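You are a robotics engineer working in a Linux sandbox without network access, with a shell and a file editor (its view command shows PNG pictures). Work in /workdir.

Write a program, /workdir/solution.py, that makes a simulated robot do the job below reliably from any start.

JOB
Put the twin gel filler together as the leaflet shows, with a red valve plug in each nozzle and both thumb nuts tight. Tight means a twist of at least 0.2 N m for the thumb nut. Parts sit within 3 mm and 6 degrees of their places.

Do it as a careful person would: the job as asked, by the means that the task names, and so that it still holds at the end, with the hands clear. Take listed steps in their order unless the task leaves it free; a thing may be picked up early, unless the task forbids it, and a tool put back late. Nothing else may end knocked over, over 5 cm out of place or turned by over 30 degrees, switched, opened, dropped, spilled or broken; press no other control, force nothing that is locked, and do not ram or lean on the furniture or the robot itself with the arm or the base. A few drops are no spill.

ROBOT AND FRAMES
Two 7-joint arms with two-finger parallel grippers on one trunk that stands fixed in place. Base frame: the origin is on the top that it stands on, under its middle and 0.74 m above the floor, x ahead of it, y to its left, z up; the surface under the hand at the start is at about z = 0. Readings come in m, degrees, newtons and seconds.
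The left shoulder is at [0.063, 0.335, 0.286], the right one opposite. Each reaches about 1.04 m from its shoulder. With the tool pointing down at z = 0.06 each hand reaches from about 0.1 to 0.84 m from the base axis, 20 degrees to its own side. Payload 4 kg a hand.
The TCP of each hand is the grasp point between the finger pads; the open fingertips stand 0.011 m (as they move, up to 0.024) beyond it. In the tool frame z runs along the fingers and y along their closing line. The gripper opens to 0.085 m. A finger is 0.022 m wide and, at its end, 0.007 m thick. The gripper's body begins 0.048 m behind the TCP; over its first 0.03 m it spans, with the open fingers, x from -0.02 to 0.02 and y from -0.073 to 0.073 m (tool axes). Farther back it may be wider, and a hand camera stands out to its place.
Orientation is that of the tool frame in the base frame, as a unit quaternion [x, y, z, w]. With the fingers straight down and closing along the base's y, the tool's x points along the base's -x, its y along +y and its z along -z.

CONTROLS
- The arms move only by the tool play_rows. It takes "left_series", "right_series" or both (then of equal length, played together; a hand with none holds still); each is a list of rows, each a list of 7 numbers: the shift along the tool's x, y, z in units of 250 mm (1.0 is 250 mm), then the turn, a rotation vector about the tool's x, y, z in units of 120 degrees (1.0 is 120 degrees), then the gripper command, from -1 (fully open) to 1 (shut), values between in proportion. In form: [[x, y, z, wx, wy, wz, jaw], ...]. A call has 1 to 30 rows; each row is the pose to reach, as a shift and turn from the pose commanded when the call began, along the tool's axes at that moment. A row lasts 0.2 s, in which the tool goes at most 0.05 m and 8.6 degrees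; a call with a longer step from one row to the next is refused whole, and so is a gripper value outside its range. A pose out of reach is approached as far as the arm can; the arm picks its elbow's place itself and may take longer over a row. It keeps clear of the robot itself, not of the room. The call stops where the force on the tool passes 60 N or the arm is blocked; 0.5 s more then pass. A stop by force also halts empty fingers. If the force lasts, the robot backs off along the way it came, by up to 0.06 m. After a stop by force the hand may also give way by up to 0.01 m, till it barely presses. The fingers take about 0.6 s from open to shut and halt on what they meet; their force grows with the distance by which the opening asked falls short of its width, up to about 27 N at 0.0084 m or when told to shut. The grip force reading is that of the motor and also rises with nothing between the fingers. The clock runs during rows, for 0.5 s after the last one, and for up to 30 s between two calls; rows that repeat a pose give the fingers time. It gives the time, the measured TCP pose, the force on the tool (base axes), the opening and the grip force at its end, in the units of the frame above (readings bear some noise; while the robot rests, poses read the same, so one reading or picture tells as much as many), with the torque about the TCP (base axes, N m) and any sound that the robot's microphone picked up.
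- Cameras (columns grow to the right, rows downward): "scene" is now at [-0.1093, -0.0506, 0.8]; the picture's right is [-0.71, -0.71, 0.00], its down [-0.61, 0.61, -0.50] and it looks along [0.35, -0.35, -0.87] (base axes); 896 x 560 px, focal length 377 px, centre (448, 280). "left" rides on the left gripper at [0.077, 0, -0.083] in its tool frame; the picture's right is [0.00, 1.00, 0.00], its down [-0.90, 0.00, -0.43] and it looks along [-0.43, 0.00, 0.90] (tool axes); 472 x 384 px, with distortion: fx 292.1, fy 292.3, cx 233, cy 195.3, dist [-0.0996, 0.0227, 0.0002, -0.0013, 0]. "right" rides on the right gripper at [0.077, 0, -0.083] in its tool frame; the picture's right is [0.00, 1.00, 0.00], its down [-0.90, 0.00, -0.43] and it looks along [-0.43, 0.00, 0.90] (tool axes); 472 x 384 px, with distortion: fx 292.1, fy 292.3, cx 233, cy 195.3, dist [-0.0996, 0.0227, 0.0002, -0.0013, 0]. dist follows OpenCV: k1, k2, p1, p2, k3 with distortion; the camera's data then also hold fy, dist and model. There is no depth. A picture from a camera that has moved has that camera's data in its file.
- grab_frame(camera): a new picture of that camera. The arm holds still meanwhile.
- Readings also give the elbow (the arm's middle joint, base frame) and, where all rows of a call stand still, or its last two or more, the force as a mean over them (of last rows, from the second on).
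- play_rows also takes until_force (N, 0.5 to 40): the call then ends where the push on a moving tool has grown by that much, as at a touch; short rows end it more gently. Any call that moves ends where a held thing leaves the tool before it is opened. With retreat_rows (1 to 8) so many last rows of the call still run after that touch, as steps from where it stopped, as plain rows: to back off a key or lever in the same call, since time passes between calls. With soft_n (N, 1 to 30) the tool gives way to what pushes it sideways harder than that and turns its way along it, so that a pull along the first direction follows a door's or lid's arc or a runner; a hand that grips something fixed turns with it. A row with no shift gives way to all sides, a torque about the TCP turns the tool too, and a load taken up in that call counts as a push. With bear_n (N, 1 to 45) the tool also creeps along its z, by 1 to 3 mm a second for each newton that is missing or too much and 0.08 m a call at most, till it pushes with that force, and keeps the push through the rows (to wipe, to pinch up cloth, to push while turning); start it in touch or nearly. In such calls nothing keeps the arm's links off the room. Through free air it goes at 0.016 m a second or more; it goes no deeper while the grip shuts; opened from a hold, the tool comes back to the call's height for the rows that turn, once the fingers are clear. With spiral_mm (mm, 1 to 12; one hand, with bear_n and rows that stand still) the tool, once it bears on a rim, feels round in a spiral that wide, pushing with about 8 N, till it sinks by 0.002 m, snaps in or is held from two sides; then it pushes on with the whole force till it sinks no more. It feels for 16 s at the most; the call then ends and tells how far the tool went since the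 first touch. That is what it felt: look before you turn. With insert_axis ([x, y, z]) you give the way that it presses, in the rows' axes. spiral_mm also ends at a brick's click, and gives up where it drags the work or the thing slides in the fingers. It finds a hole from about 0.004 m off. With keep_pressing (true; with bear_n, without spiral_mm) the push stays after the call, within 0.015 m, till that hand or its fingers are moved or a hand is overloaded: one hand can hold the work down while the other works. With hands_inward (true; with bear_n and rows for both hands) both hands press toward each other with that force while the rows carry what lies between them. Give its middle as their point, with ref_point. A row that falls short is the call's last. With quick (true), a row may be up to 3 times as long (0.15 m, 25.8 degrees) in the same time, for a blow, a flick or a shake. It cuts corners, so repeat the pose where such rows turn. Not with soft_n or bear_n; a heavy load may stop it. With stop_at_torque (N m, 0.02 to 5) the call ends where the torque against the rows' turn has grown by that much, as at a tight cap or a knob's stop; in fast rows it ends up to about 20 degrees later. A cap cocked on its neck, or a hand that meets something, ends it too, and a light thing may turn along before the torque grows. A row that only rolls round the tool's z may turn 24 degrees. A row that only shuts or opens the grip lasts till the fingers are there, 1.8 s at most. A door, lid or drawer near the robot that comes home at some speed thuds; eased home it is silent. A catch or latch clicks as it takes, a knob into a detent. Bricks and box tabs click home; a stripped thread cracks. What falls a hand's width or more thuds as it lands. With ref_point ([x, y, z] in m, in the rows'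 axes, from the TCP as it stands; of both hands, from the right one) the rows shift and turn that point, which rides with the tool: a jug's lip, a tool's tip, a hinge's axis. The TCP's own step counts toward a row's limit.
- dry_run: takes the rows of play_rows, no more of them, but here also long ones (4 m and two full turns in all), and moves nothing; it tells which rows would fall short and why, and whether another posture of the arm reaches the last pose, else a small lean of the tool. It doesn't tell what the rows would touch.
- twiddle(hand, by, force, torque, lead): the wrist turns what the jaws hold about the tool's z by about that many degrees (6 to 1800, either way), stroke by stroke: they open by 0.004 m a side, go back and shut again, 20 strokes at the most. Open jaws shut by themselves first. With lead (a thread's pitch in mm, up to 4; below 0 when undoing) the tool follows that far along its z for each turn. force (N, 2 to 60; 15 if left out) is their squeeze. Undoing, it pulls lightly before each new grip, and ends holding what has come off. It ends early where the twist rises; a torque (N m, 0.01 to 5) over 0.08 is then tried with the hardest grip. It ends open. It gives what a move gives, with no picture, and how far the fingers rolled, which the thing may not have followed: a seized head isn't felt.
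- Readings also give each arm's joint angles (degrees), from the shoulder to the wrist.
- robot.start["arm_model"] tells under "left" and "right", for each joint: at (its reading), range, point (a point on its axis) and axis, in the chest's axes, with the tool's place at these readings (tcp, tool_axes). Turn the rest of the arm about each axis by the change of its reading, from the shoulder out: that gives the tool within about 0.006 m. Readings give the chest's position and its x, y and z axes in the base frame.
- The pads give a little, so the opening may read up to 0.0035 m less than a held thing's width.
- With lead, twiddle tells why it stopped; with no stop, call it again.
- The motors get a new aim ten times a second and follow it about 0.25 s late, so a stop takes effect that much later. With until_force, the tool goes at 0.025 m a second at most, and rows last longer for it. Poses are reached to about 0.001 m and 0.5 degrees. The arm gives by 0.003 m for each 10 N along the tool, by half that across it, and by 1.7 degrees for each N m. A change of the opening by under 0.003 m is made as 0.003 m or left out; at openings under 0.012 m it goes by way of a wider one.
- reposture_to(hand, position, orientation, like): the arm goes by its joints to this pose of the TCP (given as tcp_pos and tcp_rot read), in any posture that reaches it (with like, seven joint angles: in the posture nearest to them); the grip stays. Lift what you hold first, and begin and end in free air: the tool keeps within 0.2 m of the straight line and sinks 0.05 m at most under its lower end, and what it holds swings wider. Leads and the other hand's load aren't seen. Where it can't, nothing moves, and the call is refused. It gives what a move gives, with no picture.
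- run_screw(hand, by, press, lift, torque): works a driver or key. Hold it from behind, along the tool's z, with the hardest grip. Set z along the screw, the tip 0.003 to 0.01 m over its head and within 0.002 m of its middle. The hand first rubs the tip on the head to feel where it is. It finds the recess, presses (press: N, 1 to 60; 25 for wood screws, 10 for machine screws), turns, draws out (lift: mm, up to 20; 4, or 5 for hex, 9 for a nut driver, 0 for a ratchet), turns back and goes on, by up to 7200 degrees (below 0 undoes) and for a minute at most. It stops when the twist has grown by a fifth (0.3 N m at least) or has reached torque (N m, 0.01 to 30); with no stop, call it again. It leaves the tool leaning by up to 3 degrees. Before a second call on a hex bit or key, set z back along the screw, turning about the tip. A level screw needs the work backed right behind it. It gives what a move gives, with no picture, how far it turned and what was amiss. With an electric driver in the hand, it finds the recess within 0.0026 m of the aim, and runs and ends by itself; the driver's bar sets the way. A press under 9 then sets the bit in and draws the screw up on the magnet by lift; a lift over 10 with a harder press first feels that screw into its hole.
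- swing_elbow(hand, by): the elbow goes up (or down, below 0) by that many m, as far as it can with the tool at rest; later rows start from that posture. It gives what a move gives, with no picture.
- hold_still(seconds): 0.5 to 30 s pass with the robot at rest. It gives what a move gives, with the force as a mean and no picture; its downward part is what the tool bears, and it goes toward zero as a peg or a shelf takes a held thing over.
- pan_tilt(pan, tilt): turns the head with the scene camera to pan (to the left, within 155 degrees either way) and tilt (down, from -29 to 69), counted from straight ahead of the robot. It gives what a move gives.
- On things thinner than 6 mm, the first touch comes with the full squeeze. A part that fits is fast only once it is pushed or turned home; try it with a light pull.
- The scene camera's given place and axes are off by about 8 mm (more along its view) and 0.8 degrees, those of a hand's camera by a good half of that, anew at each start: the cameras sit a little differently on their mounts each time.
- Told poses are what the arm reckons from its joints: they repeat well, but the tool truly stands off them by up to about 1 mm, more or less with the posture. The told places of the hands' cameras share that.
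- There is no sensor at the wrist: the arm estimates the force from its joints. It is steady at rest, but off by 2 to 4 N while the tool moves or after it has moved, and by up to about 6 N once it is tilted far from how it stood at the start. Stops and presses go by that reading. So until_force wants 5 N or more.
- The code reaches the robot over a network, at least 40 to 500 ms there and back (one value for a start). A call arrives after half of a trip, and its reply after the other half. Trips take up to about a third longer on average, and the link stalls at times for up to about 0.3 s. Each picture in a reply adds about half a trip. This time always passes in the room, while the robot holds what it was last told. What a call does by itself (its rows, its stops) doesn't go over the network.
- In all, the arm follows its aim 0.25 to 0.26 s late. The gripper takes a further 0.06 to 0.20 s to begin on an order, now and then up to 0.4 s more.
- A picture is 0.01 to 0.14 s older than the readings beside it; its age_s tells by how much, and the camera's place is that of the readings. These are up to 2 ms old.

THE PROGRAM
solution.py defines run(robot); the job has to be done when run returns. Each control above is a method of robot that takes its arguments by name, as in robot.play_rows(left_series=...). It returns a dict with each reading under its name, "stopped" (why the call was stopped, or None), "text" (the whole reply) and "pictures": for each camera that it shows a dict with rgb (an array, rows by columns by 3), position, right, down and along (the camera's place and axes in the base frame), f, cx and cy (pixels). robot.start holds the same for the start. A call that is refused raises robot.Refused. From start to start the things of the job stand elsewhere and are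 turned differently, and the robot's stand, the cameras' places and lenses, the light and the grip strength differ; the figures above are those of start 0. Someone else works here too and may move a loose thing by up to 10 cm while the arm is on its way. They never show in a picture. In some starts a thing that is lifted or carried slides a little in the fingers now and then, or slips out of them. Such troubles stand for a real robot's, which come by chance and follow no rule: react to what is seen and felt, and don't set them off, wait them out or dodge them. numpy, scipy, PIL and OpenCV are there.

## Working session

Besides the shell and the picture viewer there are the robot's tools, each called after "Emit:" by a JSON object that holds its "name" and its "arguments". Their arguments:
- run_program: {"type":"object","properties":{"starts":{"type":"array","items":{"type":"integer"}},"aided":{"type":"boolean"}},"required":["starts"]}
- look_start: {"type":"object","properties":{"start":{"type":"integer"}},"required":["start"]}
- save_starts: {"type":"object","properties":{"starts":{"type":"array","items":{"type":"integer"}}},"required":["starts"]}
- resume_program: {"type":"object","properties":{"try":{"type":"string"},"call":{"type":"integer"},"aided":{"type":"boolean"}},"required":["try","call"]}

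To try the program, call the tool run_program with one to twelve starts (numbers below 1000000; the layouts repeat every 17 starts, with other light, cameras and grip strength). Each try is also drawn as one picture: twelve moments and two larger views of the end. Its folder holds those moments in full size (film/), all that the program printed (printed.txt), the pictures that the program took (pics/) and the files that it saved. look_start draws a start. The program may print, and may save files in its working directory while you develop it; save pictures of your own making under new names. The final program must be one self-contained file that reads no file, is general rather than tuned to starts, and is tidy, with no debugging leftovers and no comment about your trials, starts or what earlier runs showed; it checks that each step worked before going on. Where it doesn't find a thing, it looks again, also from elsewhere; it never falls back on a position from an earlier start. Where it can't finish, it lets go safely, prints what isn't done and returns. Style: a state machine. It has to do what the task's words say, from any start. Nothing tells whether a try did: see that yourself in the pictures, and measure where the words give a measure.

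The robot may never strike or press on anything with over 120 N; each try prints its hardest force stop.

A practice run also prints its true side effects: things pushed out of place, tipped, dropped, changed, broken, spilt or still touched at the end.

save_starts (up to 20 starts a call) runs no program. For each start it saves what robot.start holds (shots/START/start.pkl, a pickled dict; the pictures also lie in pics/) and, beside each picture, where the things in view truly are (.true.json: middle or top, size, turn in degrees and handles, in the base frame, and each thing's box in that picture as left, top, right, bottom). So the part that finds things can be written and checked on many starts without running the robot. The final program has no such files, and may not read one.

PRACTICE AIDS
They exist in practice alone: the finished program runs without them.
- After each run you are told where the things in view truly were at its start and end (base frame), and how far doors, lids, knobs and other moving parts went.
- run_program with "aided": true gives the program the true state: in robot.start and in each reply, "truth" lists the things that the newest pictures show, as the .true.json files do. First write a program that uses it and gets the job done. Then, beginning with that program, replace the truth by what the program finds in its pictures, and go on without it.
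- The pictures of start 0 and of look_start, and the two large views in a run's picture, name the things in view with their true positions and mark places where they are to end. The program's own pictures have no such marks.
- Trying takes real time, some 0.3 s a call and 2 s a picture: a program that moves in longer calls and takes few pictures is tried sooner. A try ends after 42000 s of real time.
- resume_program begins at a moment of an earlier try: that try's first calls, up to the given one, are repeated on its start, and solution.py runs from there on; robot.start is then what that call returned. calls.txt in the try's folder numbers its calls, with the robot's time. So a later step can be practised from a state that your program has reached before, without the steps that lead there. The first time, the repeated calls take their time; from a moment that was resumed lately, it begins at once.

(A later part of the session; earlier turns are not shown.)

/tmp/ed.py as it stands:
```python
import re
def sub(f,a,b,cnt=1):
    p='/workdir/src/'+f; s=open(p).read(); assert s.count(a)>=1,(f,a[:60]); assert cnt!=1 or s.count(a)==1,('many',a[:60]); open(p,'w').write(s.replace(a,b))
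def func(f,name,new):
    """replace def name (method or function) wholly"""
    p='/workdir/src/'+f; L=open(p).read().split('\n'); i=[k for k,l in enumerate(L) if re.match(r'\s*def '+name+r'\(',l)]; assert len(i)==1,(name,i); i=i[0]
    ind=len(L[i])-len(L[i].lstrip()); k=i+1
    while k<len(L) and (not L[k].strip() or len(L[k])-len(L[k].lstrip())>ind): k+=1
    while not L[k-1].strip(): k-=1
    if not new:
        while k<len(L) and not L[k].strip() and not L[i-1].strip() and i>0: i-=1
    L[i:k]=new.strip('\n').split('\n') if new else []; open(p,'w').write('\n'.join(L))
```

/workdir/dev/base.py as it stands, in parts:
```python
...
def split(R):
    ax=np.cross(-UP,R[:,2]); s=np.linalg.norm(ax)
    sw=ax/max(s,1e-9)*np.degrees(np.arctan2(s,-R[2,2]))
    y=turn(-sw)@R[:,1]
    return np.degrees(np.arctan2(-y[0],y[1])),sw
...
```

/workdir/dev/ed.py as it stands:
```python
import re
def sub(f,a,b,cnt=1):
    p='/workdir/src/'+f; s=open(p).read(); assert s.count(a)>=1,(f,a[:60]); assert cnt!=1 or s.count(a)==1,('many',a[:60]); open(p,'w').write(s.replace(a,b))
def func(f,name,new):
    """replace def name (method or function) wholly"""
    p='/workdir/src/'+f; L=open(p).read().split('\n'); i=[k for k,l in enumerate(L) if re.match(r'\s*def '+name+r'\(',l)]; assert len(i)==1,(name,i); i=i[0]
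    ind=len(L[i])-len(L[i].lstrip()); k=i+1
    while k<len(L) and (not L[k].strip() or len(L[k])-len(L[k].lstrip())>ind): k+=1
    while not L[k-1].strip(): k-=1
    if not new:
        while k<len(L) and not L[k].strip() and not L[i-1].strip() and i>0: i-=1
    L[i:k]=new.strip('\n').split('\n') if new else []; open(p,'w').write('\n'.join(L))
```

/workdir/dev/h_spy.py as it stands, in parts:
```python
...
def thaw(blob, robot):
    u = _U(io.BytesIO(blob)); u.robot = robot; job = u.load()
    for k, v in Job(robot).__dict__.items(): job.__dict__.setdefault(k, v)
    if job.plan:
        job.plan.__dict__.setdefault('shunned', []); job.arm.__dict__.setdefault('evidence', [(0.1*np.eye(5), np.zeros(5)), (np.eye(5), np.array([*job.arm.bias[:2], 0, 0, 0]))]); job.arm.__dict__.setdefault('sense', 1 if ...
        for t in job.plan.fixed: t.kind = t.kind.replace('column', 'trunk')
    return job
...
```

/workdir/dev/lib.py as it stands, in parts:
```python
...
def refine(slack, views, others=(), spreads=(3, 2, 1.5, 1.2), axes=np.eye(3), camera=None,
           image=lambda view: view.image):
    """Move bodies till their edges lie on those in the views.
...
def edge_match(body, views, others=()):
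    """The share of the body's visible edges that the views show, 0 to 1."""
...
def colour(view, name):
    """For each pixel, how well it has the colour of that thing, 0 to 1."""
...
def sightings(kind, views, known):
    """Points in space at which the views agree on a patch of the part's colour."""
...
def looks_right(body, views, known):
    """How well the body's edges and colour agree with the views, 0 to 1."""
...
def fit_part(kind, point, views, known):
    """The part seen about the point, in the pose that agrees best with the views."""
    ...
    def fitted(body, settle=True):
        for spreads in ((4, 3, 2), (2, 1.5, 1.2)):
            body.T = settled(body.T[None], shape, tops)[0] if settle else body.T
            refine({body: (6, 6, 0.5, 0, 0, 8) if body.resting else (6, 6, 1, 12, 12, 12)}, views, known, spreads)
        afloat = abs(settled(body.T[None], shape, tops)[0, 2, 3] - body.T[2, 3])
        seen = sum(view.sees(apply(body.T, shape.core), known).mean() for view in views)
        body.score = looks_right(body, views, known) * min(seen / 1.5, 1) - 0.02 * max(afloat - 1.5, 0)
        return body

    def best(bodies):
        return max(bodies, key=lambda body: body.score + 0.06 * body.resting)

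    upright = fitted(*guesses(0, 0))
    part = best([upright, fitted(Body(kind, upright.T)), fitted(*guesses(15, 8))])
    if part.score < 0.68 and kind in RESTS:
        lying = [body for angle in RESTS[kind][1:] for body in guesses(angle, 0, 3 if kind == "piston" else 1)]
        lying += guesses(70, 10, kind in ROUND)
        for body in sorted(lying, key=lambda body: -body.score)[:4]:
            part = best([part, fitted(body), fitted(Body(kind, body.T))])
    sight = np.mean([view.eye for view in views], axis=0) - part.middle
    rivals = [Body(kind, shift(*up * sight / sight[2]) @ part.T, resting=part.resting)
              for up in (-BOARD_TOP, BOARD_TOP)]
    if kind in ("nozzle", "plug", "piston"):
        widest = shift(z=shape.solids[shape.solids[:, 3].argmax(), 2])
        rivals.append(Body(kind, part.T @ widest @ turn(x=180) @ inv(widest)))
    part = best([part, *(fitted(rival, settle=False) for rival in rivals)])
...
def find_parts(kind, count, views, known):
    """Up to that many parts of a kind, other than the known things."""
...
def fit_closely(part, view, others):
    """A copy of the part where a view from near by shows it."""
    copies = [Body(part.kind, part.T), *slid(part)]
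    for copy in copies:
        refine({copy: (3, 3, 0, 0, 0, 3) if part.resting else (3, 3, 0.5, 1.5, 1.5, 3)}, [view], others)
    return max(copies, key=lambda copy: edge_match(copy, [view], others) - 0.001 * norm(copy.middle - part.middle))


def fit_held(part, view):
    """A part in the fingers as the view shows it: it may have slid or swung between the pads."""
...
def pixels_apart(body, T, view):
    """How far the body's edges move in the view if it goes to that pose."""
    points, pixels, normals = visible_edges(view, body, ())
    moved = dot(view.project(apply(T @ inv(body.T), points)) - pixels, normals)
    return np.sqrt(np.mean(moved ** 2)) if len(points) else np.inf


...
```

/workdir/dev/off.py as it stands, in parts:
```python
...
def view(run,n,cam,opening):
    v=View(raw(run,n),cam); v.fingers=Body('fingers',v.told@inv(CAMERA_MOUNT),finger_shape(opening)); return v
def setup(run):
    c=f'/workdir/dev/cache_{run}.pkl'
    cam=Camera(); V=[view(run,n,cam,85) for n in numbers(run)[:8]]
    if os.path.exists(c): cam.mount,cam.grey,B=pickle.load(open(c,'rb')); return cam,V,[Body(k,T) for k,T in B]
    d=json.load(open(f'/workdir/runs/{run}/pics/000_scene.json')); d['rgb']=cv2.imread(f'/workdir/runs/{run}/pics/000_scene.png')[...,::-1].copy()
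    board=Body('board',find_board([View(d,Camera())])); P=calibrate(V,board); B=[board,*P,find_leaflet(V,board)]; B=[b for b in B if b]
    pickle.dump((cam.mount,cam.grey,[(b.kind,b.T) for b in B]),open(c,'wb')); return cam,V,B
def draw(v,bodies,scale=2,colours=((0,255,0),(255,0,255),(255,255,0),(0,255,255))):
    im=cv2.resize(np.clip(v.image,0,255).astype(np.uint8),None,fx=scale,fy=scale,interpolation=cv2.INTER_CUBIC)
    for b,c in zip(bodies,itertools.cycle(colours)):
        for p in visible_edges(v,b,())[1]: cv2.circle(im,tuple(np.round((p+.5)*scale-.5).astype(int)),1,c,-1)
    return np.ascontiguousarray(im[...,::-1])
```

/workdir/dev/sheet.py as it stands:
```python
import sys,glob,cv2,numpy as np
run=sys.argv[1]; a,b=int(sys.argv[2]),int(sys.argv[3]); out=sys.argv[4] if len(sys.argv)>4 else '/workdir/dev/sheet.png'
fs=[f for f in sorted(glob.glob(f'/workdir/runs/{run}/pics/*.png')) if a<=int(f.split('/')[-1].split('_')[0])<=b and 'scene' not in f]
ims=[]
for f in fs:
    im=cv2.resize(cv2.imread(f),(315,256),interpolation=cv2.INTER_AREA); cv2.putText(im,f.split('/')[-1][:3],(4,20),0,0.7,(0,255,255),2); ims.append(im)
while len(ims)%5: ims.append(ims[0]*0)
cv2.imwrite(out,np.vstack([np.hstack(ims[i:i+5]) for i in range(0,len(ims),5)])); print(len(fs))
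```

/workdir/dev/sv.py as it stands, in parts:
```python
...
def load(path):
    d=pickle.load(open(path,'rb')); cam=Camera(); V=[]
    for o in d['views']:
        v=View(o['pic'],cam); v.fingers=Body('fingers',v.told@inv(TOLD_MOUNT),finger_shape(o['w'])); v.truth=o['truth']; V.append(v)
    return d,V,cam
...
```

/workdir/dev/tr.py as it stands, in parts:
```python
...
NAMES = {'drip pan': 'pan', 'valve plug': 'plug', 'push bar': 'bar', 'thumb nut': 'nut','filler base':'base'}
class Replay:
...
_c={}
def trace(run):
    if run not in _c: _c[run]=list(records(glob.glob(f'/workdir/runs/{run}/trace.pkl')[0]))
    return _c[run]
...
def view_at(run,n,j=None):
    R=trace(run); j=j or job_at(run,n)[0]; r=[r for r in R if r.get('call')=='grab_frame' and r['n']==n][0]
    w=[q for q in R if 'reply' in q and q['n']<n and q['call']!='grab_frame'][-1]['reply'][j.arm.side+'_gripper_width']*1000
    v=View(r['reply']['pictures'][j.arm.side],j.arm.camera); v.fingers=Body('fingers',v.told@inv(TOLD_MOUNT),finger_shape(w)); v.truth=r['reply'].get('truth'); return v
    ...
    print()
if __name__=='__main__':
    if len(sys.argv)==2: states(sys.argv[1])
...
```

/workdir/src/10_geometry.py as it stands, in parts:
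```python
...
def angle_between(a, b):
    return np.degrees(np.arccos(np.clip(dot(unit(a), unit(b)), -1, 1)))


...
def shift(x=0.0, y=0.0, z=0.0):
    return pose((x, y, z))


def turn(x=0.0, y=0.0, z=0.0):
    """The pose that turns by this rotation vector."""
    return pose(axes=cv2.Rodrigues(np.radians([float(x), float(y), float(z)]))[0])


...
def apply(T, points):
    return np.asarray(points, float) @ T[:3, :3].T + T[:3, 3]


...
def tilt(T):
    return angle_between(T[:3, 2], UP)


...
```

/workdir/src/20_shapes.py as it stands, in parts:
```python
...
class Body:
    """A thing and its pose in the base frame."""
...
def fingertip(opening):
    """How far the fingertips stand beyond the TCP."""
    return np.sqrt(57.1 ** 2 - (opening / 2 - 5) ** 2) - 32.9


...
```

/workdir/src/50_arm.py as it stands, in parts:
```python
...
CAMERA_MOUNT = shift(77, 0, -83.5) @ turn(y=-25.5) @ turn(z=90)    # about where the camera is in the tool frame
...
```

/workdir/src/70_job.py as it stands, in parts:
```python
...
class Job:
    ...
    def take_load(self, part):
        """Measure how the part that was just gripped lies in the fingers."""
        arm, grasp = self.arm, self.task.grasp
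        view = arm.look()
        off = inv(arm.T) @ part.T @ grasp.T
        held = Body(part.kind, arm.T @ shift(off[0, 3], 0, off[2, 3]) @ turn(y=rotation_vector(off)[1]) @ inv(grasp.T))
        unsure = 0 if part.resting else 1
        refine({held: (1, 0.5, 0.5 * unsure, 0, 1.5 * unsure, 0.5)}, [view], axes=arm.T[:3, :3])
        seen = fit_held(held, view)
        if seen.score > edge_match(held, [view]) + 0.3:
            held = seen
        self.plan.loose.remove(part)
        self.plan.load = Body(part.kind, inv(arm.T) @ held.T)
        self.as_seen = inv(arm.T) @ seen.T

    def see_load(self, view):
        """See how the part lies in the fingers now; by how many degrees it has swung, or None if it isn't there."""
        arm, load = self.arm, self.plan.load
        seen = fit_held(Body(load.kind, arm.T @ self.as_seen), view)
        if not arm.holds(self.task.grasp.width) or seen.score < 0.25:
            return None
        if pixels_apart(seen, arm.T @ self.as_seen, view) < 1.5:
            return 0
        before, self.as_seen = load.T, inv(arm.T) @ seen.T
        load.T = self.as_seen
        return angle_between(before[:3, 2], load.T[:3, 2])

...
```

View /workdir/dev/s1.png

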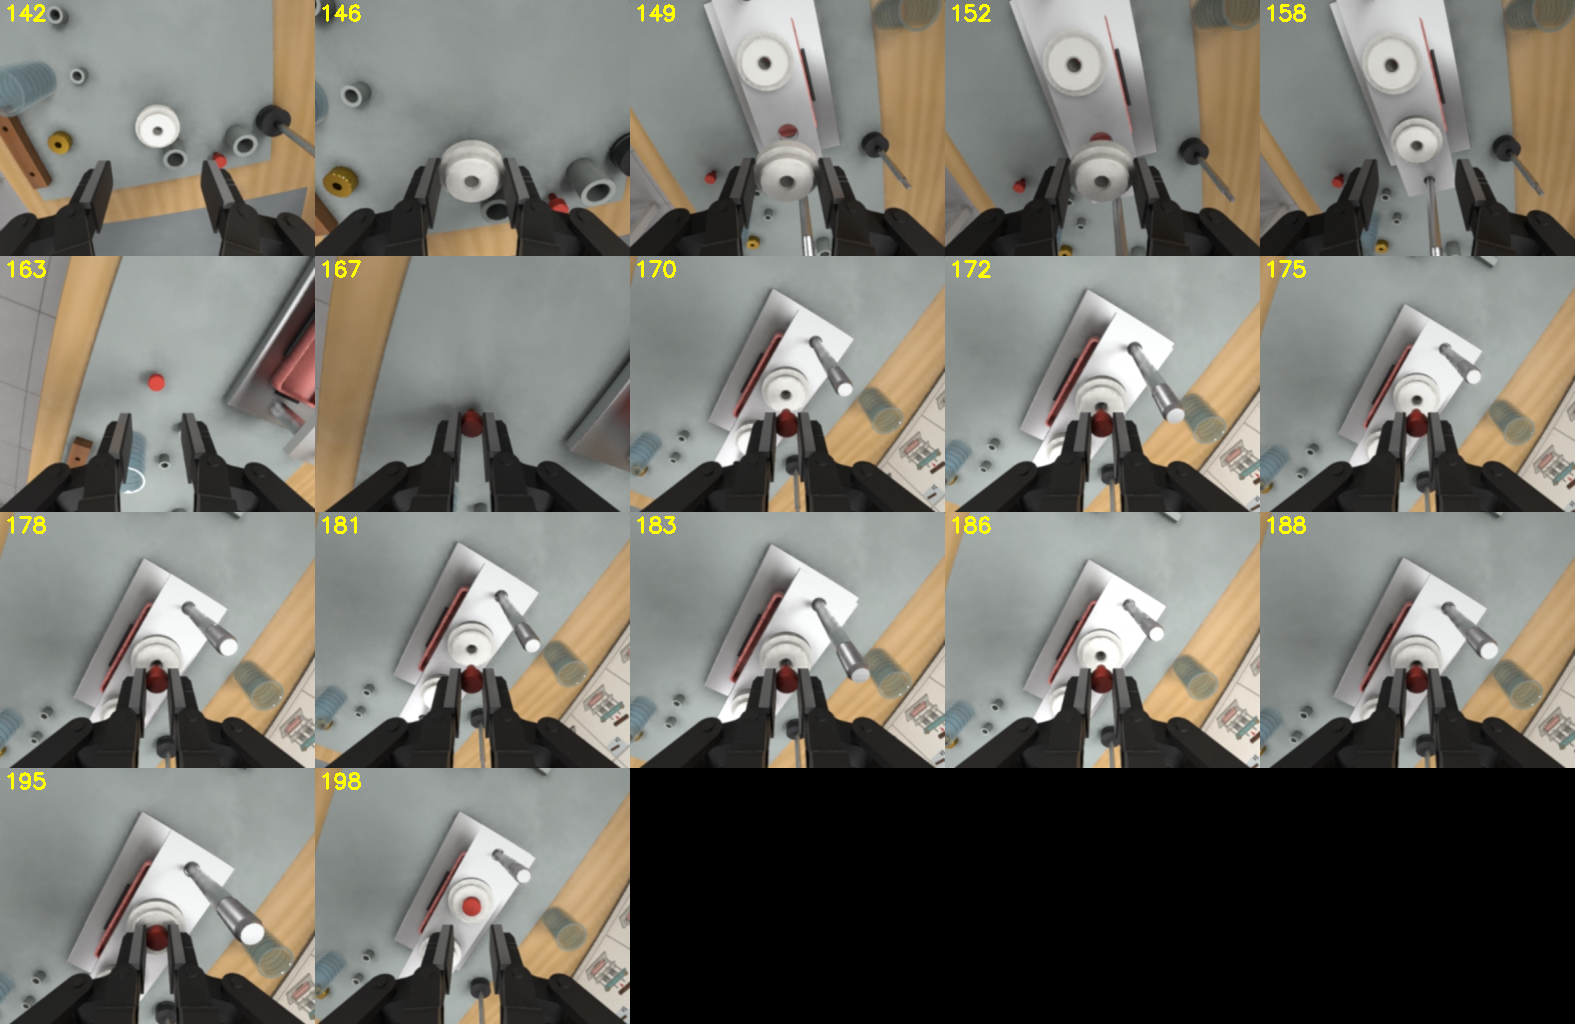

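```bash
cd /workdir/dev && nproc && cat t.py | head -30 && cat > q2.py <<'E'
from tr import *
from multiprocessing import Pool
def work(run):
    out=[]; R=trace(run)
    S=[(i,r) for i,r in enumerate(R) if r.get('state')]
    ref=None
    for (i,r),(i2,r2) in zip(S,S[1:]):
        if r['state'] not in('pick','carry','line_up'): continue
        G=[q for q in R[i:i2] if q.get('call')=='grab_frame']
        if not G: continue
        j=thaw((r2 if r['state']=='pick' else r)['job'],Replay(R,r['n']))
        if not j.plan.load: continue
        kind=j.plan.load.kind; v=view_at(run,G[-1]['n'],j); v.fingers.T=thaw(r2['job'],Replay(R,0)).arm.T if 0 else v.told@inv(CAMERA_MOUNT)
        tool=v.fingers.T; b=Body(kind,tool@j.as_seen)
        T=[1000*np.array(t['centre']) for t in v.truth or [] if NAMES.get(t['name'],t['name'])==kind]
        c=min(T,key=lambda p:norm(p-b.middle)) if T else None
        c=apply(inv(tool),c) if c is not None and norm(c-b.middle)<45 else None
        if r['state']=='pick': ref=c; continue
        seen=fit_held(b,v); d=None if c is None or ref is None else c-ref
        out.append((run,G[-1]['n'],r['state'],kind,round(edge_match(b,[v]),2),round(seen.score,2),round(pixels_apart(seen,b.T,v),1),round(angle_between(seen.T[:3,2],b.T[:3,2]),1),apply(inv(tool),seen.middle)-apply(inv(tool),b.middle),d))
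        if c is not None and (d is None or norm(d)>1.5): ref=c
    _c.clear()
    return out
from tr import _c
if __name__=='__main__':
    runs=[p.split('/')[-2] for k in ('029','032','034') for p in sorted(glob.glob(f'/workdir/runs/{k}_*/trace.pkl'))]
    with Pool(2) as P: A=sum(P.map(work,runs,1),[])
    pickle.dump(A,open('q2.pkl','wb')); print(len(A))
    for a in A:
        if a[6]>=1.5 or (a[9] is not None and norm(a[9])>1.6): print(*a)
E
timeout 560 python3 q2.py
```

```text
2
import sys,pickle,glob,json; sys.path.insert(0,'/workdir/dev')
from lib import *
TOLD_MOUNT=CAMERA_MOUNT
class R_: pass
def fake(i):
    r=R_(); r.start=pickle.load(open(f'/workdir/shots/{i}/start.pkl','rb')); return r
def save(path,ims,cols=None):
    cols=cols or len(ims); h=max(i.shape[0] for i in ims); w=max(i.shape[1] for i in ims)
    W=np.zeros((h*((len(ims)+cols-1)//cols),w*cols,3),np.uint8)
    for k,i in enumerate(ims):
        if i.ndim==2: i=np.dstack([i]*3)
        W[(k//cols)*h:(k//cols)*h+i.shape[0],(k%cols)*w:(k%cols)*w+i.shape[1]]=np.clip(i,0,255)
    cv2.imwrite(path,W[...,::-1])
def draw(v,bodies,scale=1,others=(),box=None,col=(0,255,0)):
    im=cv2.resize(v.image.astype(np.uint8),None,fx=scale,fy=scale,interpolation=cv2.INTER_CUBIC); pts=[]
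    for b in bodies:
        uv=visible_edges(v,b,[*bodies,*others])[1]; pts.append(uv)
        for p in uv: cv2.circle(im,tuple(np.round((p+0.5)*scale-0.5).astype(int)),0 if scale<3 else 1,col,-1)
    if box:
        c=v.project(bodies[0].middle)*scale
        x0=int(np.clip(c[0]-box/2,0,max(0,im.shape[1]-box))); y0=int(np.clip(c[1]-box/2,0,max(0,im.shape[0]-box))); im=im[y0:y0+box,x0:x0+box]
    return im
899
029_start12 304 carry piston 0.21 0.55 11.5 9.9 [2.1 0.2 8. ] [-0.   0.2 25.6]
029_start12 308 line_up piston 0.33 0.53 10.7 9.7 [ 2.8 -0.4  7.5] [-8.8 -2.1 -2. ]
029_start12 311 carry piston 0.15 0.58 30.9 27.8 [-16.4  -1.1   3.3] [0.8 0.2 0.4]
029_start12 343 carry piston 0.62 0.64 0.3 0.4 [-0.3 -0.1 -0.2] [-0.9 -1.6  0.4]
029_start12 401 carry clamp plate 0.21 0.82 4.9 8.2 [-0.4 -0.   2.7] [-0.1  0.1  3.5]
029_start15 72 carry nozzle 0.21 0.81 3.9 0.5 [-0.7  0.  -2.3] [-0.7 -0.4 -2.4]
029_start15 93 line_up nozzle 0.81 0.81 0.0 0.0 [-0. -0.  0.] [-1.1  1.3  0. ]
029_start15 195 carry barrel 0.46 0.66 1.5 1.0 [-0.7 -0.1  1.3] [-0.3 -0.5 -0. ]
029_start15 197 line_up barrel 0.42 0.72 1.9 2.7 [-0.6 -0.2  0.3] [ 0.1 -0.8 -0.5]
029_start34 138 carry nozzle 0.75 0.76 0.1 0.2 [-0.  -0.1 -0. ] [0.8 1.3 1.2]
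029_start34 158 carry nozzle 0.62 0.69 0.3 0.1 [ 0.6  0.1 -1. ] [-0.6 -1.7  1.5]
029_start34 408 carry nut 0.78 0.79 0.1 0.3 [-0.1  0.   0. ] [-1.8  0.7 -0.3]
029_start42 116 carry nozzle 0.59 0.76 0.6 0.3 [0.2 0.1 0.4] [-0.5 -1.2  1.1]
029_start42 172 carry plug 0.77 0.97 0.6 8.6 [ 0.5 -0.   0.2] [-1.8 -1.7  0.7]
029_start42 274 carry plug 0.3 0.29 1.7 0.0 [-1.   0.2 -0.4] [-0.4  0.3 -0.1]
029_start42 276 line_up plug 0.28 0.55 12.7 0.3 [-5.4 -0.1 -4.5] [-0.6  0.8 -0.5]
029_start42 311 line_up plug 0.53 0.69 2.0 14.4 [ 2.1 -0.1 -1.1] [0.8 0.2 0.9]
029_start45 180 line_up nozzle 0.69 0.79 0.4 0.0 [-0.2 -0.   0.5] [ 1.7 -0.8  1.4]
029_start48 417 line_up nut 0.88 0.9 0.1 0.4 [-0.3  0.1  0.5] [ 1.2 -0.8 -0.9]
032_start51 114 carry nozzle 0.73 0.77 0.4 0.1 [ 0.1 -0.1  0.2] [-0.9  1.4  0.8]
032_start51 193 line_up barrel 0.6 0.64 0.5 0.3 [ 0.3 -0.2 -0.1] [-1.4 -1.   0.3]
032_start52 197 carry plug 0.41 0.61 1.9 8.7 [ 1.4  0.5 -0.3] [-0.5 -0.3  0.3]
032_start54 42 carry pan 0.75 0.82 0.3 0.1 [0.1 0.2 0.2] [ 0.2 -1.8  0.8]
032_start54 104 carry nozzle 0.72 0.75 0.2 0.1 [-0.   0.1  0.1] [-1.2 -1.   0.5]
032_start55 66 carry pan 0.8 0.85 0.5 0.2 [ 0.3 -0.1 -0.1] [-1.  -1.6  0.5]
032_start56 39 carry pan 0.26 0.87 1.7 0.9 [0.2 0.  1.6] [-0.3  0.7  2.3]
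032_start56 321 carry plug 0.56 0.73 1.9 9.4 [ 1.  0. -1.] [0.4 0.4 0.7]
032_start56 377 carry barrel 0.38 0.53 3.7 0.1 [-0.  -0.3  4. ] [-0.9 -1.1  0. ]
032_start56 485 carry piston 0.55 0.76 0.6 1.6 [ 0.2  0.1 -0. ] [1.2 1.6 0.2]
032_start56 796 carry bar 0.82 0.91 0.4 0.1 [ 0.2  0.1 -0.2] [ 0.6  1.7 -0. ]
032_start57 89 carry nozzle 0.7 0.77 0.3 0.4 [0.1 0.1 0.1] [1.  1.4 0.7]
032_start57 110 line_up nozzle 0.79 0.83 0.3 0.2 [ 0.1 -0.   0.1] [0.5 1.6 0.6]
032_start57 226 carry barrel 0.44 0.7 4.1 0.0 [ 0.4 -0.1 -4.7] [ 0.3  0.9 -5.9]
032_start58 94 carry nozzle 0.73 0.76 0.3 0.2 [ 0.  -0.1  0.1] [ 1.6 -0.2 -0.2]
032_start58 113 carry nozzle 0.65 0.68 0.3 0.1 [ 0.1 -0.   0.1] [1.5 0.7 0.4]
032_start58 273 carry piston 0.66 0.7 0.3 0.1 [ 0.   0.1 -0.1] [-0.8  1.3 -0.4]
032_start58 299 carry piston 0.54 0.67 1.1 0.2 [ 0.6 -0.   0.4] [-1.2 -0.6 -0.8]
032_start59 169 carry plug 0.74 0.96 0.6 8.5 [ 0.6 -0.   0.2] [-0.2  1.4 -0.9]
032_start59 196 line_up plug 0.54 0.72 2.5 16.0 [ 2.1 -0.1 -0.5] [ 0.   0.4 -0.2]
032_start59 213 carry plug 0.32 0.7 2.0 9.3 [ 1.5  0.2 -0.3] [ 0.5  0.4 -0.3]
032_start59 267 carry barrel 0.67 0.67 0.2 0.1 [0.1 0.  0. ] [ 1.5 -0.4 -0.9]
032_start59 323 carry piston 0.35 0.54 1.2 0.3 [-0.2 -0.2  0.3] [-2.3  1.2  0.2]
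032_start59 369 carry clamp plate 0.29 0.87 2.9 0.1 [0.1 0.1 4. ] [0.4 0.1 3.3]
032_start59 397 carry nut 0.14 0.92 2.4 0.9 [-0.9  0.1  3.4] [0.  0.2 2.6]
032_start59 585 carry bar 0.85 0.89 0.2 0.5 [-0.1  0.1  0. ] [-1.4  1.9 -0.7]
032_start60 182 line_up pan 0.69 0.88 0.6 0.4 [-0.  -0.1  0.3] [0.3 0.3 1.6]
032_start60 371 carry nozzle 0.73 0.74 0.2 0.1 [-0.  -0.   0.1] [ 1.6 -0.9 -0.3]
032_start60 451 line_up barrel 0.54 0.59 0.4 0.1 [ 0.5 -0.  -0.4] [-1.6  0.   0.5]
032_start60 524 carry piston 0.68 0.78 0.4 0.2 [ 0.3  0.  -0.2] [ 1.8 -1.   0.5]
034_start63 129 carry nozzle 0.32 0.66 1.6 1.2 [ 1.2  0.  -0.3] [-0.2 -0.6 -0.2]
034_start63 131 line_up nozzle 0.29 0.63 1.6 1.1 [ 1.4  0.2 -0.6] [-0.3 -0.6 -0.7]
034_start63 246 carry plug 0.44 0.72 1.9 9.4 [ 1.3  0.2 -0.3] [-0.1 -0.4 -0.3]
034_start64 125 carry plug 0.47 0.63 1.6 8.4 [-0.5 -0.1  0. ] [ 0.8  0.2 -0.7]
034_start64 127 line_up plug 0.47 0.64 1.6 8.6 [-0.5 -0.1 -0. ] [ 0.1 -0.4 -0.4]
034_start64 221 carry barrel 0.6 0.69 0.5 0.1 [ 0.3 -0.2  0. ] [-1.7 -1.2  0.5]
034_start64 301 carry piston 0.5 0.7 1.0 0.4 [ 0.4 -0.2  0.7] [-1.8  1.7  1.8]
034_start65 532 carry bar 0.78 0.87 0.4 0.1 [ 0.3  0.1 -0.2] [-2.1  1.5 -0.2]
034_start66 87 carry nozzle plate 0.33 0.74 1.7 1.5 [ 0.  -0.2 -0. ] [ 0.4 -0.4  0.5]
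034_start66 89 line_up nozzle plate 0.38 0.74 1.6 1.4 [-0.  -0.2 -0. ] [-0.1 -0.9 -0.3]
034_start66 232 carry barrel 0.55 0.55 0.2 0.2 [-0.  -0.1 -0. ] [1.1 0.4 1.1]
034_start67 106 line_up nozzle 0.78 0.82 0.3 0.2 [0.1 0.1 0.1] [-0.1  1.7  0.5]
034_start70 147 line_up plug 0.47 0.57 1.5 6.0 [-1.   0.   0.1] [0.8 0.4 0.4]
034_start70 180 carry plug 0.38 0.65 1.8 8.9 [ 0.8  0.1 -0.4] [-1.3  1.2  0.2]
034_start70 524 line_up bar 0.89 0.91 0.2 0.1 [ 0.1 -0.1 -0.3] [ 2.   1.  -0.1]
034_start72 33 carry pan 0.71 0.9 0.6 0.4 [ 0.1 -0.2  0. ] [ 2.   0.5 -0.1]
034_start74 35 line_up pan 0.72 0.91 0.6 0.7 [ 0.  -0.2  0. ] [-1.  -0.8  1.2]
034_start78 42 carry pan 0.72 0.85 0.5 0.1 [ 0.2  0.1 -0.3] [2.2 0.2 1. ]
034_start78 182 carry plug 0.49 0.73 3.5 15.3 [ 1.7  0.  -0.7] [ 0.5 -0.9 -0.1]
034_start78 355 line_up nut 0.64 0.8 0.6 0.6 [-0.3  0.   0. ] [-0.9 -1.9 -0.2]
```

```bash
cd /workdir/dev && python3 - <<'E'
from ed import *
func('40_finding.py','fit_held','''
def leeway(load, opening):
    """How far a part, posed in the tool frame, can slide before it leaves the fingers."""
    return fingertip(opening) - apply(load.T, load.shape.hull)[:, 2].min()


def fit_held(part, view, opening):
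    """A part in the fingers as the view shows it: it may have slid or swung between the pads."""
    tool = view.fingers.T
    pads = tool @ shift(z=15)

    def fitted(x, z, swung):
        body = Body(part.kind, pads @ shift(x, 0, z) @ turn(y=swung) @ inv(pads) @ part.T)
        refine({body: (1.5, 0.7, 1, 1, 3, 0.7)}, [view], axes=tool[:3, :3])
        body.score = edge_match(body, [view])
        return body.score - 0.025 * abs(x) - 0.012 * min(abs(z), 14) - 0.3 * abs(swung) / part.shape.radius, body

    slides = [0, -4, 4, 8, *np.arange(12, leeway(Body(part.kind, inv(tool) @ part.T), opening) - 3, 4)]
    starts = itertools.product((0, -4, 4), slides, (0, -8, 8, -16, 16, -25, 25))
    return max(itertools.starmap(fitted, starts), key=lambda fit: fit[0])[1]
''')
sub('70_job.py','seen = fit_held(held, view)','seen = fit_held(held, view, arm.opening)')
sub('70_job.py','seen = fit_held(Body(load.kind, arm.T @ self.as_seen), view)','seen = fit_held(Body(load.kind, arm.T @ self.as_seen), view, arm.opening)')
E
cd .. && python3 build.py h_spy && cd dev && python3 - <<'E'
s=open('q2.py').read()
s=s.replace("if r['state']=='pick': ref=c; continue","""if r['state']=='pick':
            ref=c; AS=inv(tool)@fit_held(Body(kind,tool@j.plan.load.T),v,j.arm.opening).T; continue
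        b=Body(kind,tool@AS)""").replace("seen=fit_held(b,v);","seen=fit_held(b,v,j.arm.opening); AS=inv(tool)@seen.T if pixels_apart(seen,b.T,v)>=1.5 else AS;").replace("norm(a[9])>1.6","norm(a[9])>3")
open('q2.py','w').write(s)
E
nohup python3 q2.py > q2.out 2>&1 &
sleep 570; cat /workdir/dev/q2.out
```

```text
899
029_start12 304 carry piston 0.21 0.88 12.8 0.6 [ 0.  -0.4 24.3] [-0.   0.2 25.6]
029_start12 308 line_up piston 0.43 0.75 16.0 14.2 [-8.9 -1.3 -1.3] [-8.8 -2.1 -2. ]
029_start12 401 carry clamp plate 0.21 0.82 4.9 8.2 [-0.4 -0.   2.7] [-0.1  0.1  3.5]
029_start15 72 carry nozzle 0.21 0.81 3.9 0.5 [-0.7  0.  -2.3] [-0.7 -0.4 -2.4]
029_start15 195 carry barrel 0.46 0.66 1.5 1.0 [-0.7 -0.1  1.3] [-0.3 -0.5 -0. ]
029_start15 197 line_up barrel 0.42 0.72 1.9 2.7 [-0.6 -0.2  0.3] [ 0.1 -0.8 -0.5]
029_start42 274 carry plug 0.3 0.29 1.7 0.0 [-1.   0.2 -0.4] [-0.4  0.3 -0.1]
029_start42 276 line_up plug 0.28 0.55 12.7 0.3 [-5.4 -0.1 -4.5] [-0.6  0.8 -0.5]
032_start54 83 carry nozzle plate 0.19 0.82 4.2 6.6 [ 0.1 -0.   0.1] [ 0.3  0.3 -0.2]
032_start56 39 carry pan 0.35 0.86 1.9 0.9 [ 0.1 -0.1  1.7] [-0.3  0.7  2.3]
032_start56 377 carry barrel 0.38 0.53 3.5 0.2 [-0.1 -0.3  4. ] [-0.9 -1.1  0. ]
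032_start57 226 carry barrel 0.45 0.7 4.4 0.1 [ 0.2 -0.1 -4.7] [ 0.3  0.9 -5.9]
032_start57 300 carry piston 0.54 0.63 1.6 2.5 [-1.  -0.   1.8] [ 0.7 -0.2 -0.4]
032_start59 323 carry piston 0.31 0.53 1.5 0.4 [-0.3 -0.3  0.4] [-2.3  1.2  0.2]
032_start59 369 carry clamp plate 0.3 0.86 2.8 0.1 [-0.  -0.   3.9] [0.4 0.1 3.3]
032_start59 397 carry nut 0.16 0.92 2.2 0.9 [-1.   0.   3.3] [0.  0.2 2.6]
034_start63 246 carry plug 0.41 0.72 1.9 9.4 [ 1.3  0.1 -0.3] [-0.1 -0.4 -0.3]
034_start64 301 carry piston 0.64 0.7 0.4 0.6 [ 0.3 -0.1  0.6] [-1.8  1.7  1.8]
```

```bash
cd /workdir && python3 dev/sheet.py 035_start108 540 660 dev/s1.png; cd dev; cat > q3.py <<'E'
from off import *
np.set_printoptions(precision=1,suppress=True,linewidth=200)
run='035_start108'; cam,V,B=setup(run); known=[B[0],B[1],B[-1]]
for hover,ns in ((155,(116,119,121,126,128,130)),(167,(155,159,162,164)),(180,(167,172,174,176)),(192,(180,184,186,188)),(204,(192,196,198,200)),(216,(204,208,210,212))):
    W=[view(run,n,cam,58 if n in(155,167,180,192,204) else 40) for n in ns]
    P=find_parts('nozzle',2 if hover==155 else 1,W,known); p=max(P,key=tilt)
    v=view(run,hover,cam,58); s=fit_closely(p,v,known)
    print(hover,p.middle,round(tilt(p.T)),p.resting,round(p.score,2),'|',s.middle,round(looks_right(s,[v],known),2),round(edge_match(s,[v],known),2))
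E
python3 q3.py
```

```text
17Traceback (most recent call last):
  File "/workdir/dev/q3.py", line 6, in <module>
    P=find_parts('nozzle',2 if hover==155 else 1,W,known); p=max(P,key=tilt)
                                                             ~~~^^^^^^^^^^^^
  File "/workdir/dev/lib.py", line 78, in tilt
    return angle_between(T[:3, 2], UP)
                         ~^^^^^^^
TypeError: 'Body' object is not subscriptable
```

View /workdir/dev/s1.png

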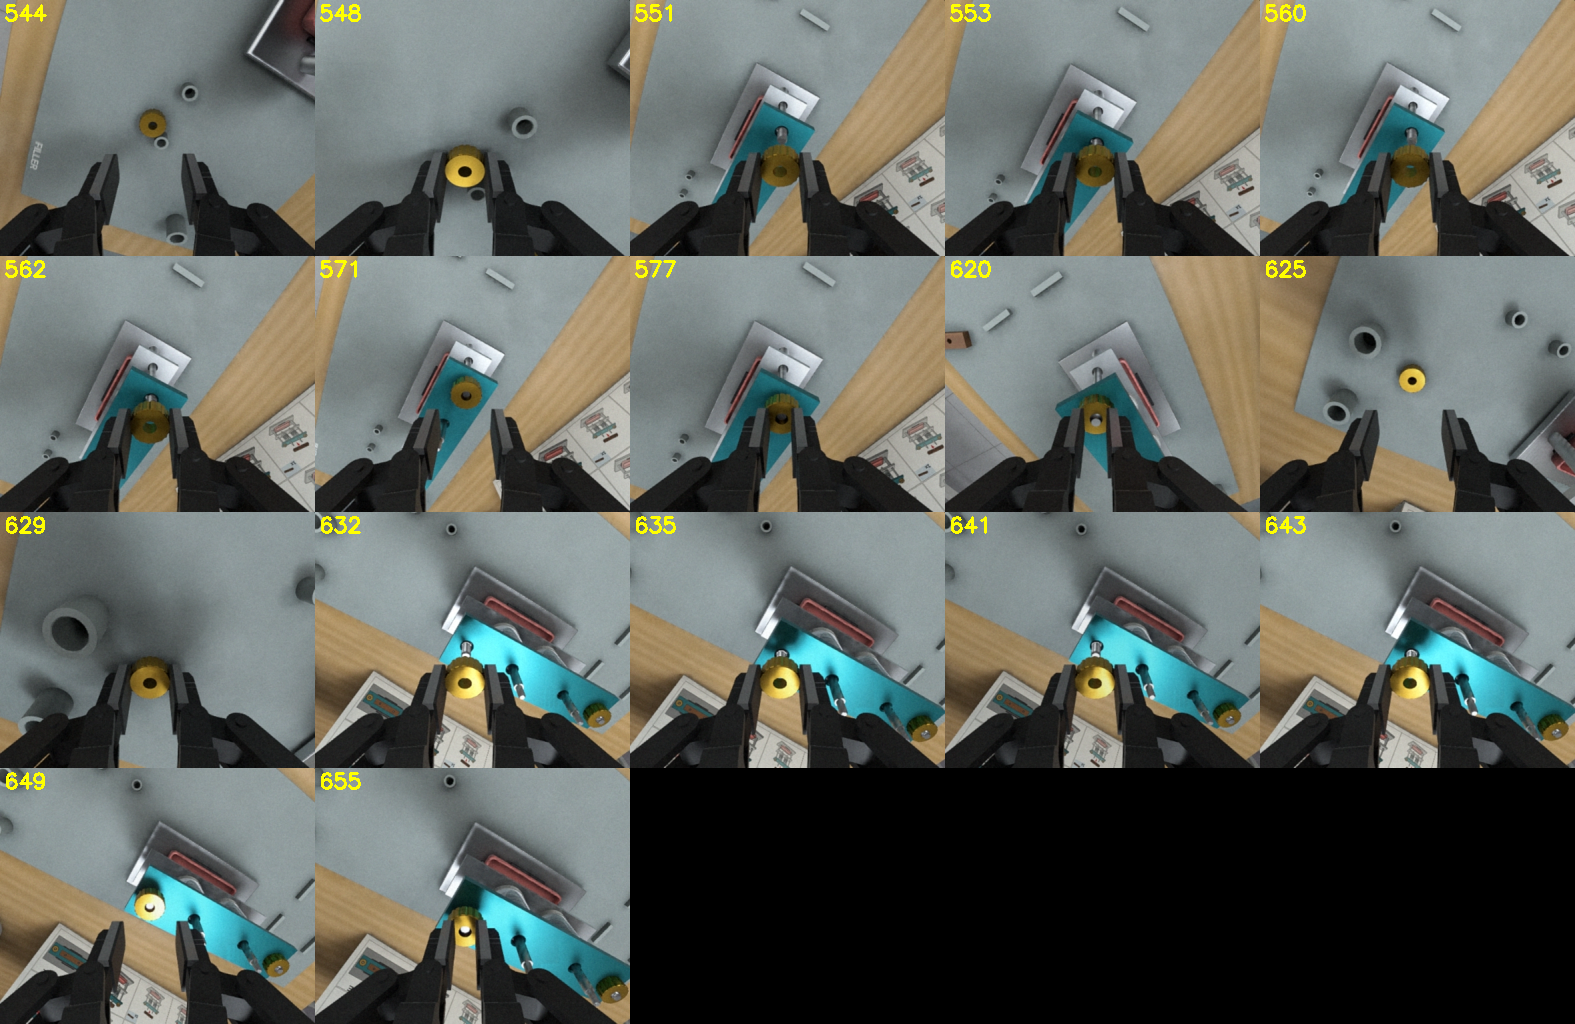

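```bash
cd /workdir/dev; sed -i 's/key=tilt)/key=lambda p:tilt(p.T))/' q3.py; cat >> q3.py <<'E'
    ims=globals().get('ims',[])+[draw(v,[p,s])[200:600,280:660]]
cv2.imwrite('s1.png',np.vstack([np.hstack(ims[:3]),np.hstack(ims[3:])]))
E
python3 q3.py
```

```text
155 [419.9 -50.1  28.2] 180 True 0.78 | [421.6 -55.6  28.2] 0.36 0.57
167 [417.2 -42.4  31.7] 127 False 0.33 | [420.  -41.6  31.6] 0.15 0.27
180 [419.9 -50.1  28.2] 180 True 0.77 | [421.1 -55.9  28.2] 0.37 0.54
192 [411.1 -42.9  28.8] 90 True 0.28 | [413.  -43.8  28.8] 0.18 0.27
204 [423.4 -37.3  32.9] 123 True 0.28 | [421.  -36.4  32.9] 0.21 0.32
216 [420.  -56.1  22.3] 50 False 0.3 | [420.4 -54.9  22.4] 0.11 0.23
```

View /workdir/dev/s1.png

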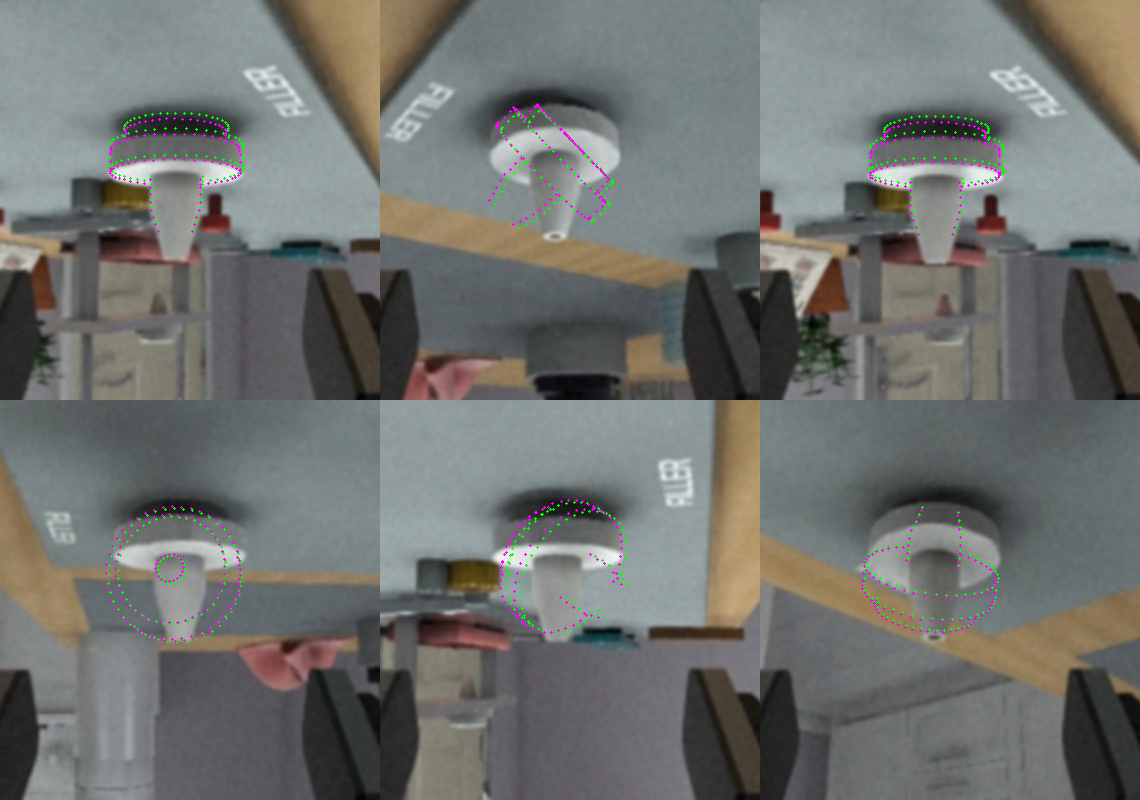

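```bash
cd /workdir/dev; cat > q3.py <<'E'
from off import *
np.set_printoptions(precision=1,suppress=True,linewidth=200)
run='035_start108'; cam,V,B=setup(run); known=[B[0],B[1],B[-1]]
for ns in ((159,162,164),(172,174,176),(184,186,188),(196,198,200),(208,210,212),(238,240,242),(250,252,254),(246,250,252,254)):
    W=[view(run,n,cam,58 if n in(155,167,180,192,204,246) else 40) for n in ns]
    P=find_parts('nozzle',1,W,known)
    for p in P: print(ns,p.middle,round(tilt(p.T)),p.resting,round(p.score,2),[s.round() for s in sightings('nozzle',W,known)[:2]])
E
python3 q3.py
```

```text
(159, 162, 164) [419.8 -50.3  28.2] 180 True 0.78 [array([424., -42.,  39.]), array([497.,  30., 138.])]
(172, 174, 176) [420.8 -41.6  32.5] 128 False 0.36 [array([429., -48.,  39.]), array([422.,  90.,  12.])]
(184, 186, 188) [420.1 -50.3  28.2] 180 True 0.79 [array([428., -45.,  39.]), array([501.,  22., 132.])]
(196, 198, 200) [419.9 -50.2  28.2] 180 True 0.77 [array([423., -41.,  39.]), array([491.,  37., 138.])]
(208, 210, 212) [420.  -50.3  28.2] 180 True 0.81 [array([429., -50.,  39.]), array([435.,  75.,  15.])]
(238, 240, 242) [ 606.2 -283.1   28.2] 180 True 0.79 [array([ 613., -274.,   39.]), array([ 682., -169.,  117.])]
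(250, 252, 254) [ 606.2 -283.    28.2] 180 True 0.75 [array([ 615., -287.,   39.]), array([ 673., -163.,   12.])]
(246, 250, 252, 254) [ 611.3 -274.8   32.9] 123 True 0.3 [array([ 604., -290.,   36.]), array([ 606., -283.,   18.])]
```

```bash
cd /workdir/dev; cat > q4.py <<'E'
from off import *
import lib,inspect
np.set_printoptions(precision=1,suppress=True,linewidth=200)
src=inspect.getsource(lib.fit_part).replace("        return body\n","        print('   fitted',body.middle,round(tilt(body.T)),body.resting,round(body.score,2),'from',m0,t0,round(s0,2)); return body\n").replace("        for spreads in ((4","        m0,t0,s0=body.middle,round(tilt(body.T)),body.score\n        for spreads in ((4").replace("        for body in sorted(lying","        print([(b.middle,round(tilt(b.T)),round(b.score,2)) for b in lying])\n        for body in sorted(lying")
exec(src,lib.__dict__)
run='035_start108'; cam,V,B=setup(run); known=[B[0],B[1],B[-1]]
for ns in ((172,174,176),(246,250,252,254)):
    W=[view(run,n,cam,58 if n in(155,167,180,192,204,246) else 40) for n in ns]
    p=lib.fit_part('nozzle',sightings('nozzle',W,known)[0],W,known)
    if ns[0]==172: cv2.imwrite('s1.png',np.hstack([cv2.resize(np.hstack([v.image[...,::-1][100:260,150:310],255*np.dstack([colour(v,'nozzle')]*3)[100:260,150:310]]),None,fx=1.6,fy=1.6) for v in W]))
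E
python3 q4.py
```

```text
   fitted [426.8 -47.1  28.5] 0 True 0.23 from [426.3 -47.8  28.2] 0 0.76
   fitted [430.4 -46.5  28.6] 12 False 0.25 from [426.8 -47.1  28.5] 0 0.0
   fitted [421.2 -41.5  24.3] 42 False 0.31 from [420.9 -38.8  24.2] 46 0.91
[(array([418.7, -50.5,  28.2]), 180, np.float64(0.92)), (array([415. , -40.6,  22. ]), 55, np.float64(0.95)), (array([417. , -40.3,  28.8]), 90, np.float64(0.94)), (array([426.9, -39.1,  32.9]), 123, np.float64(0.95)), (array([416. , -40.5,  24.8]), 67, np.float64(0.96))]
   fitted [415.9 -44.2  21.9] 61 False 0.34 from [416.  -40.5  24.8] 67 0.96
   fitted [416.2 -44.3  22. ] 60 False 0.35 from [415.9 -44.2  21.9] 61 0.0
   fitted [425.2 -41.3  33. ] 123 True 0.33 from [426.9 -39.1  32.9] 123 0.95
   fitted [424.8 -42.1  33.7] 127 False 0.34 from [425.2 -41.3  33. ] 123 0.0
   fitted [415.8 -42.7  21.5] 55 True 0.29 from [415.  -40.6  22. ] 55 0.95
   fitted [416.5 -45.7  21.7] 49 False 0.35 from [415.8 -42.7  21.5] 55 0.0
   fitted [416.2 -40.4  28.6] 90 True 0.24 from [417.  -40.3  28.8] 90 0.94
   fitted [416.3 -40.7  27.5] 88 False 0.27 from [416.2 -40.4  28.6] 90 0.0
   fitted [423.3 -43.7  24.9] 123 True 0.25 from [424.1 -41.2  25. ] 123 0.0
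   fitted [428.4 -40.5  40.6] 123 True 0.13 from [426.2 -41.5  41. ] 123 0.0
   fitted [416.9 -54.9  20.8] 52 False 0.34 from [416.6 -55.7  22.1] 57 0.0
   fitted [ 612.2 -287.4   28.6] 0 True 0.18 from [ 612.6 -285.9   28.2] 0 0.7
   fitted [ 612.9 -289.8   28.2] 6 False 0.2 from [ 612.2 -287.4   28.6] 0 0.0
   fitted [ 601.  -281.9   23.4] 48 False 0.29 from [ 599.4 -279.8   24.1] 47 0.85
[(array([ 605.3, -282.7,   28.2]), 180, np.float64(0.81)), (array([ 613.7, -279.9,   22. ]), 55, np.float64(0.9)), (array([ 609.5, -274.2,   28.8]), 90, np.float64(0.89)), (array([ 611.8, -274.6,   32.9]), 123, np.float64(0.87)), (array([ 614.3, -280.9,   21.8]), 56, np.float64(0.91))]
   fitted [ 612.  -281.2   22.3] 49 False 0.3 from [ 614.3 -280.9   21.8] 56 0.91
   fitted [ 611.8 -280.7   23.1] 49 False 0.29 from [ 612.  -281.2   22.3] 49 0.0
   fitted [ 612.1 -279.8   21.6] 55 True 0.28 from [ 613.7 -279.9   22. ] 55 0.9
   fitted [ 610.8 -279.9   22.2] 50 False 0.31 from [ 612.1 -279.8   21.6] 55 0.0
   fitted [ 608.6 -274.9   28.7] 90 True 0.26 from [ 609.5 -274.2   28.8] 90 0.89
   fitted [ 608.5 -274.6   28.5] 92 False 0.25 from [ 608.6 -274.9   28.7] 90 0.0
   fitted [ 611.3 -274.8   32.5] 123 True 0.3 from [ 611.8 -274.6   32.9] 123 0.87
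   fitted [ 611.1 -275.2   32.1] 126 False 0.32 from [ 611.3 -274.8   32.5] 123 0.0
   fitted [ 609.3 -277.5   24.8] 123 True 0.2 from [ 610.3 -276.    24.5] 123 0.0
   fitted [ 614.5 -272.8   39.9] 123 True 0.13 from [ 612.4 -273.7   40.5] 123 0.0
   fitted [ 602.3 -288.5   20.4] 58 False 0.3 from [ 602.5 -289.1   21.6] 57 0.0[ WARN:0@1.042] global loadsave.cpp:1063 imwrite_ Unsupported depth image for selected encoder is fallbacked to CV_8U.
```

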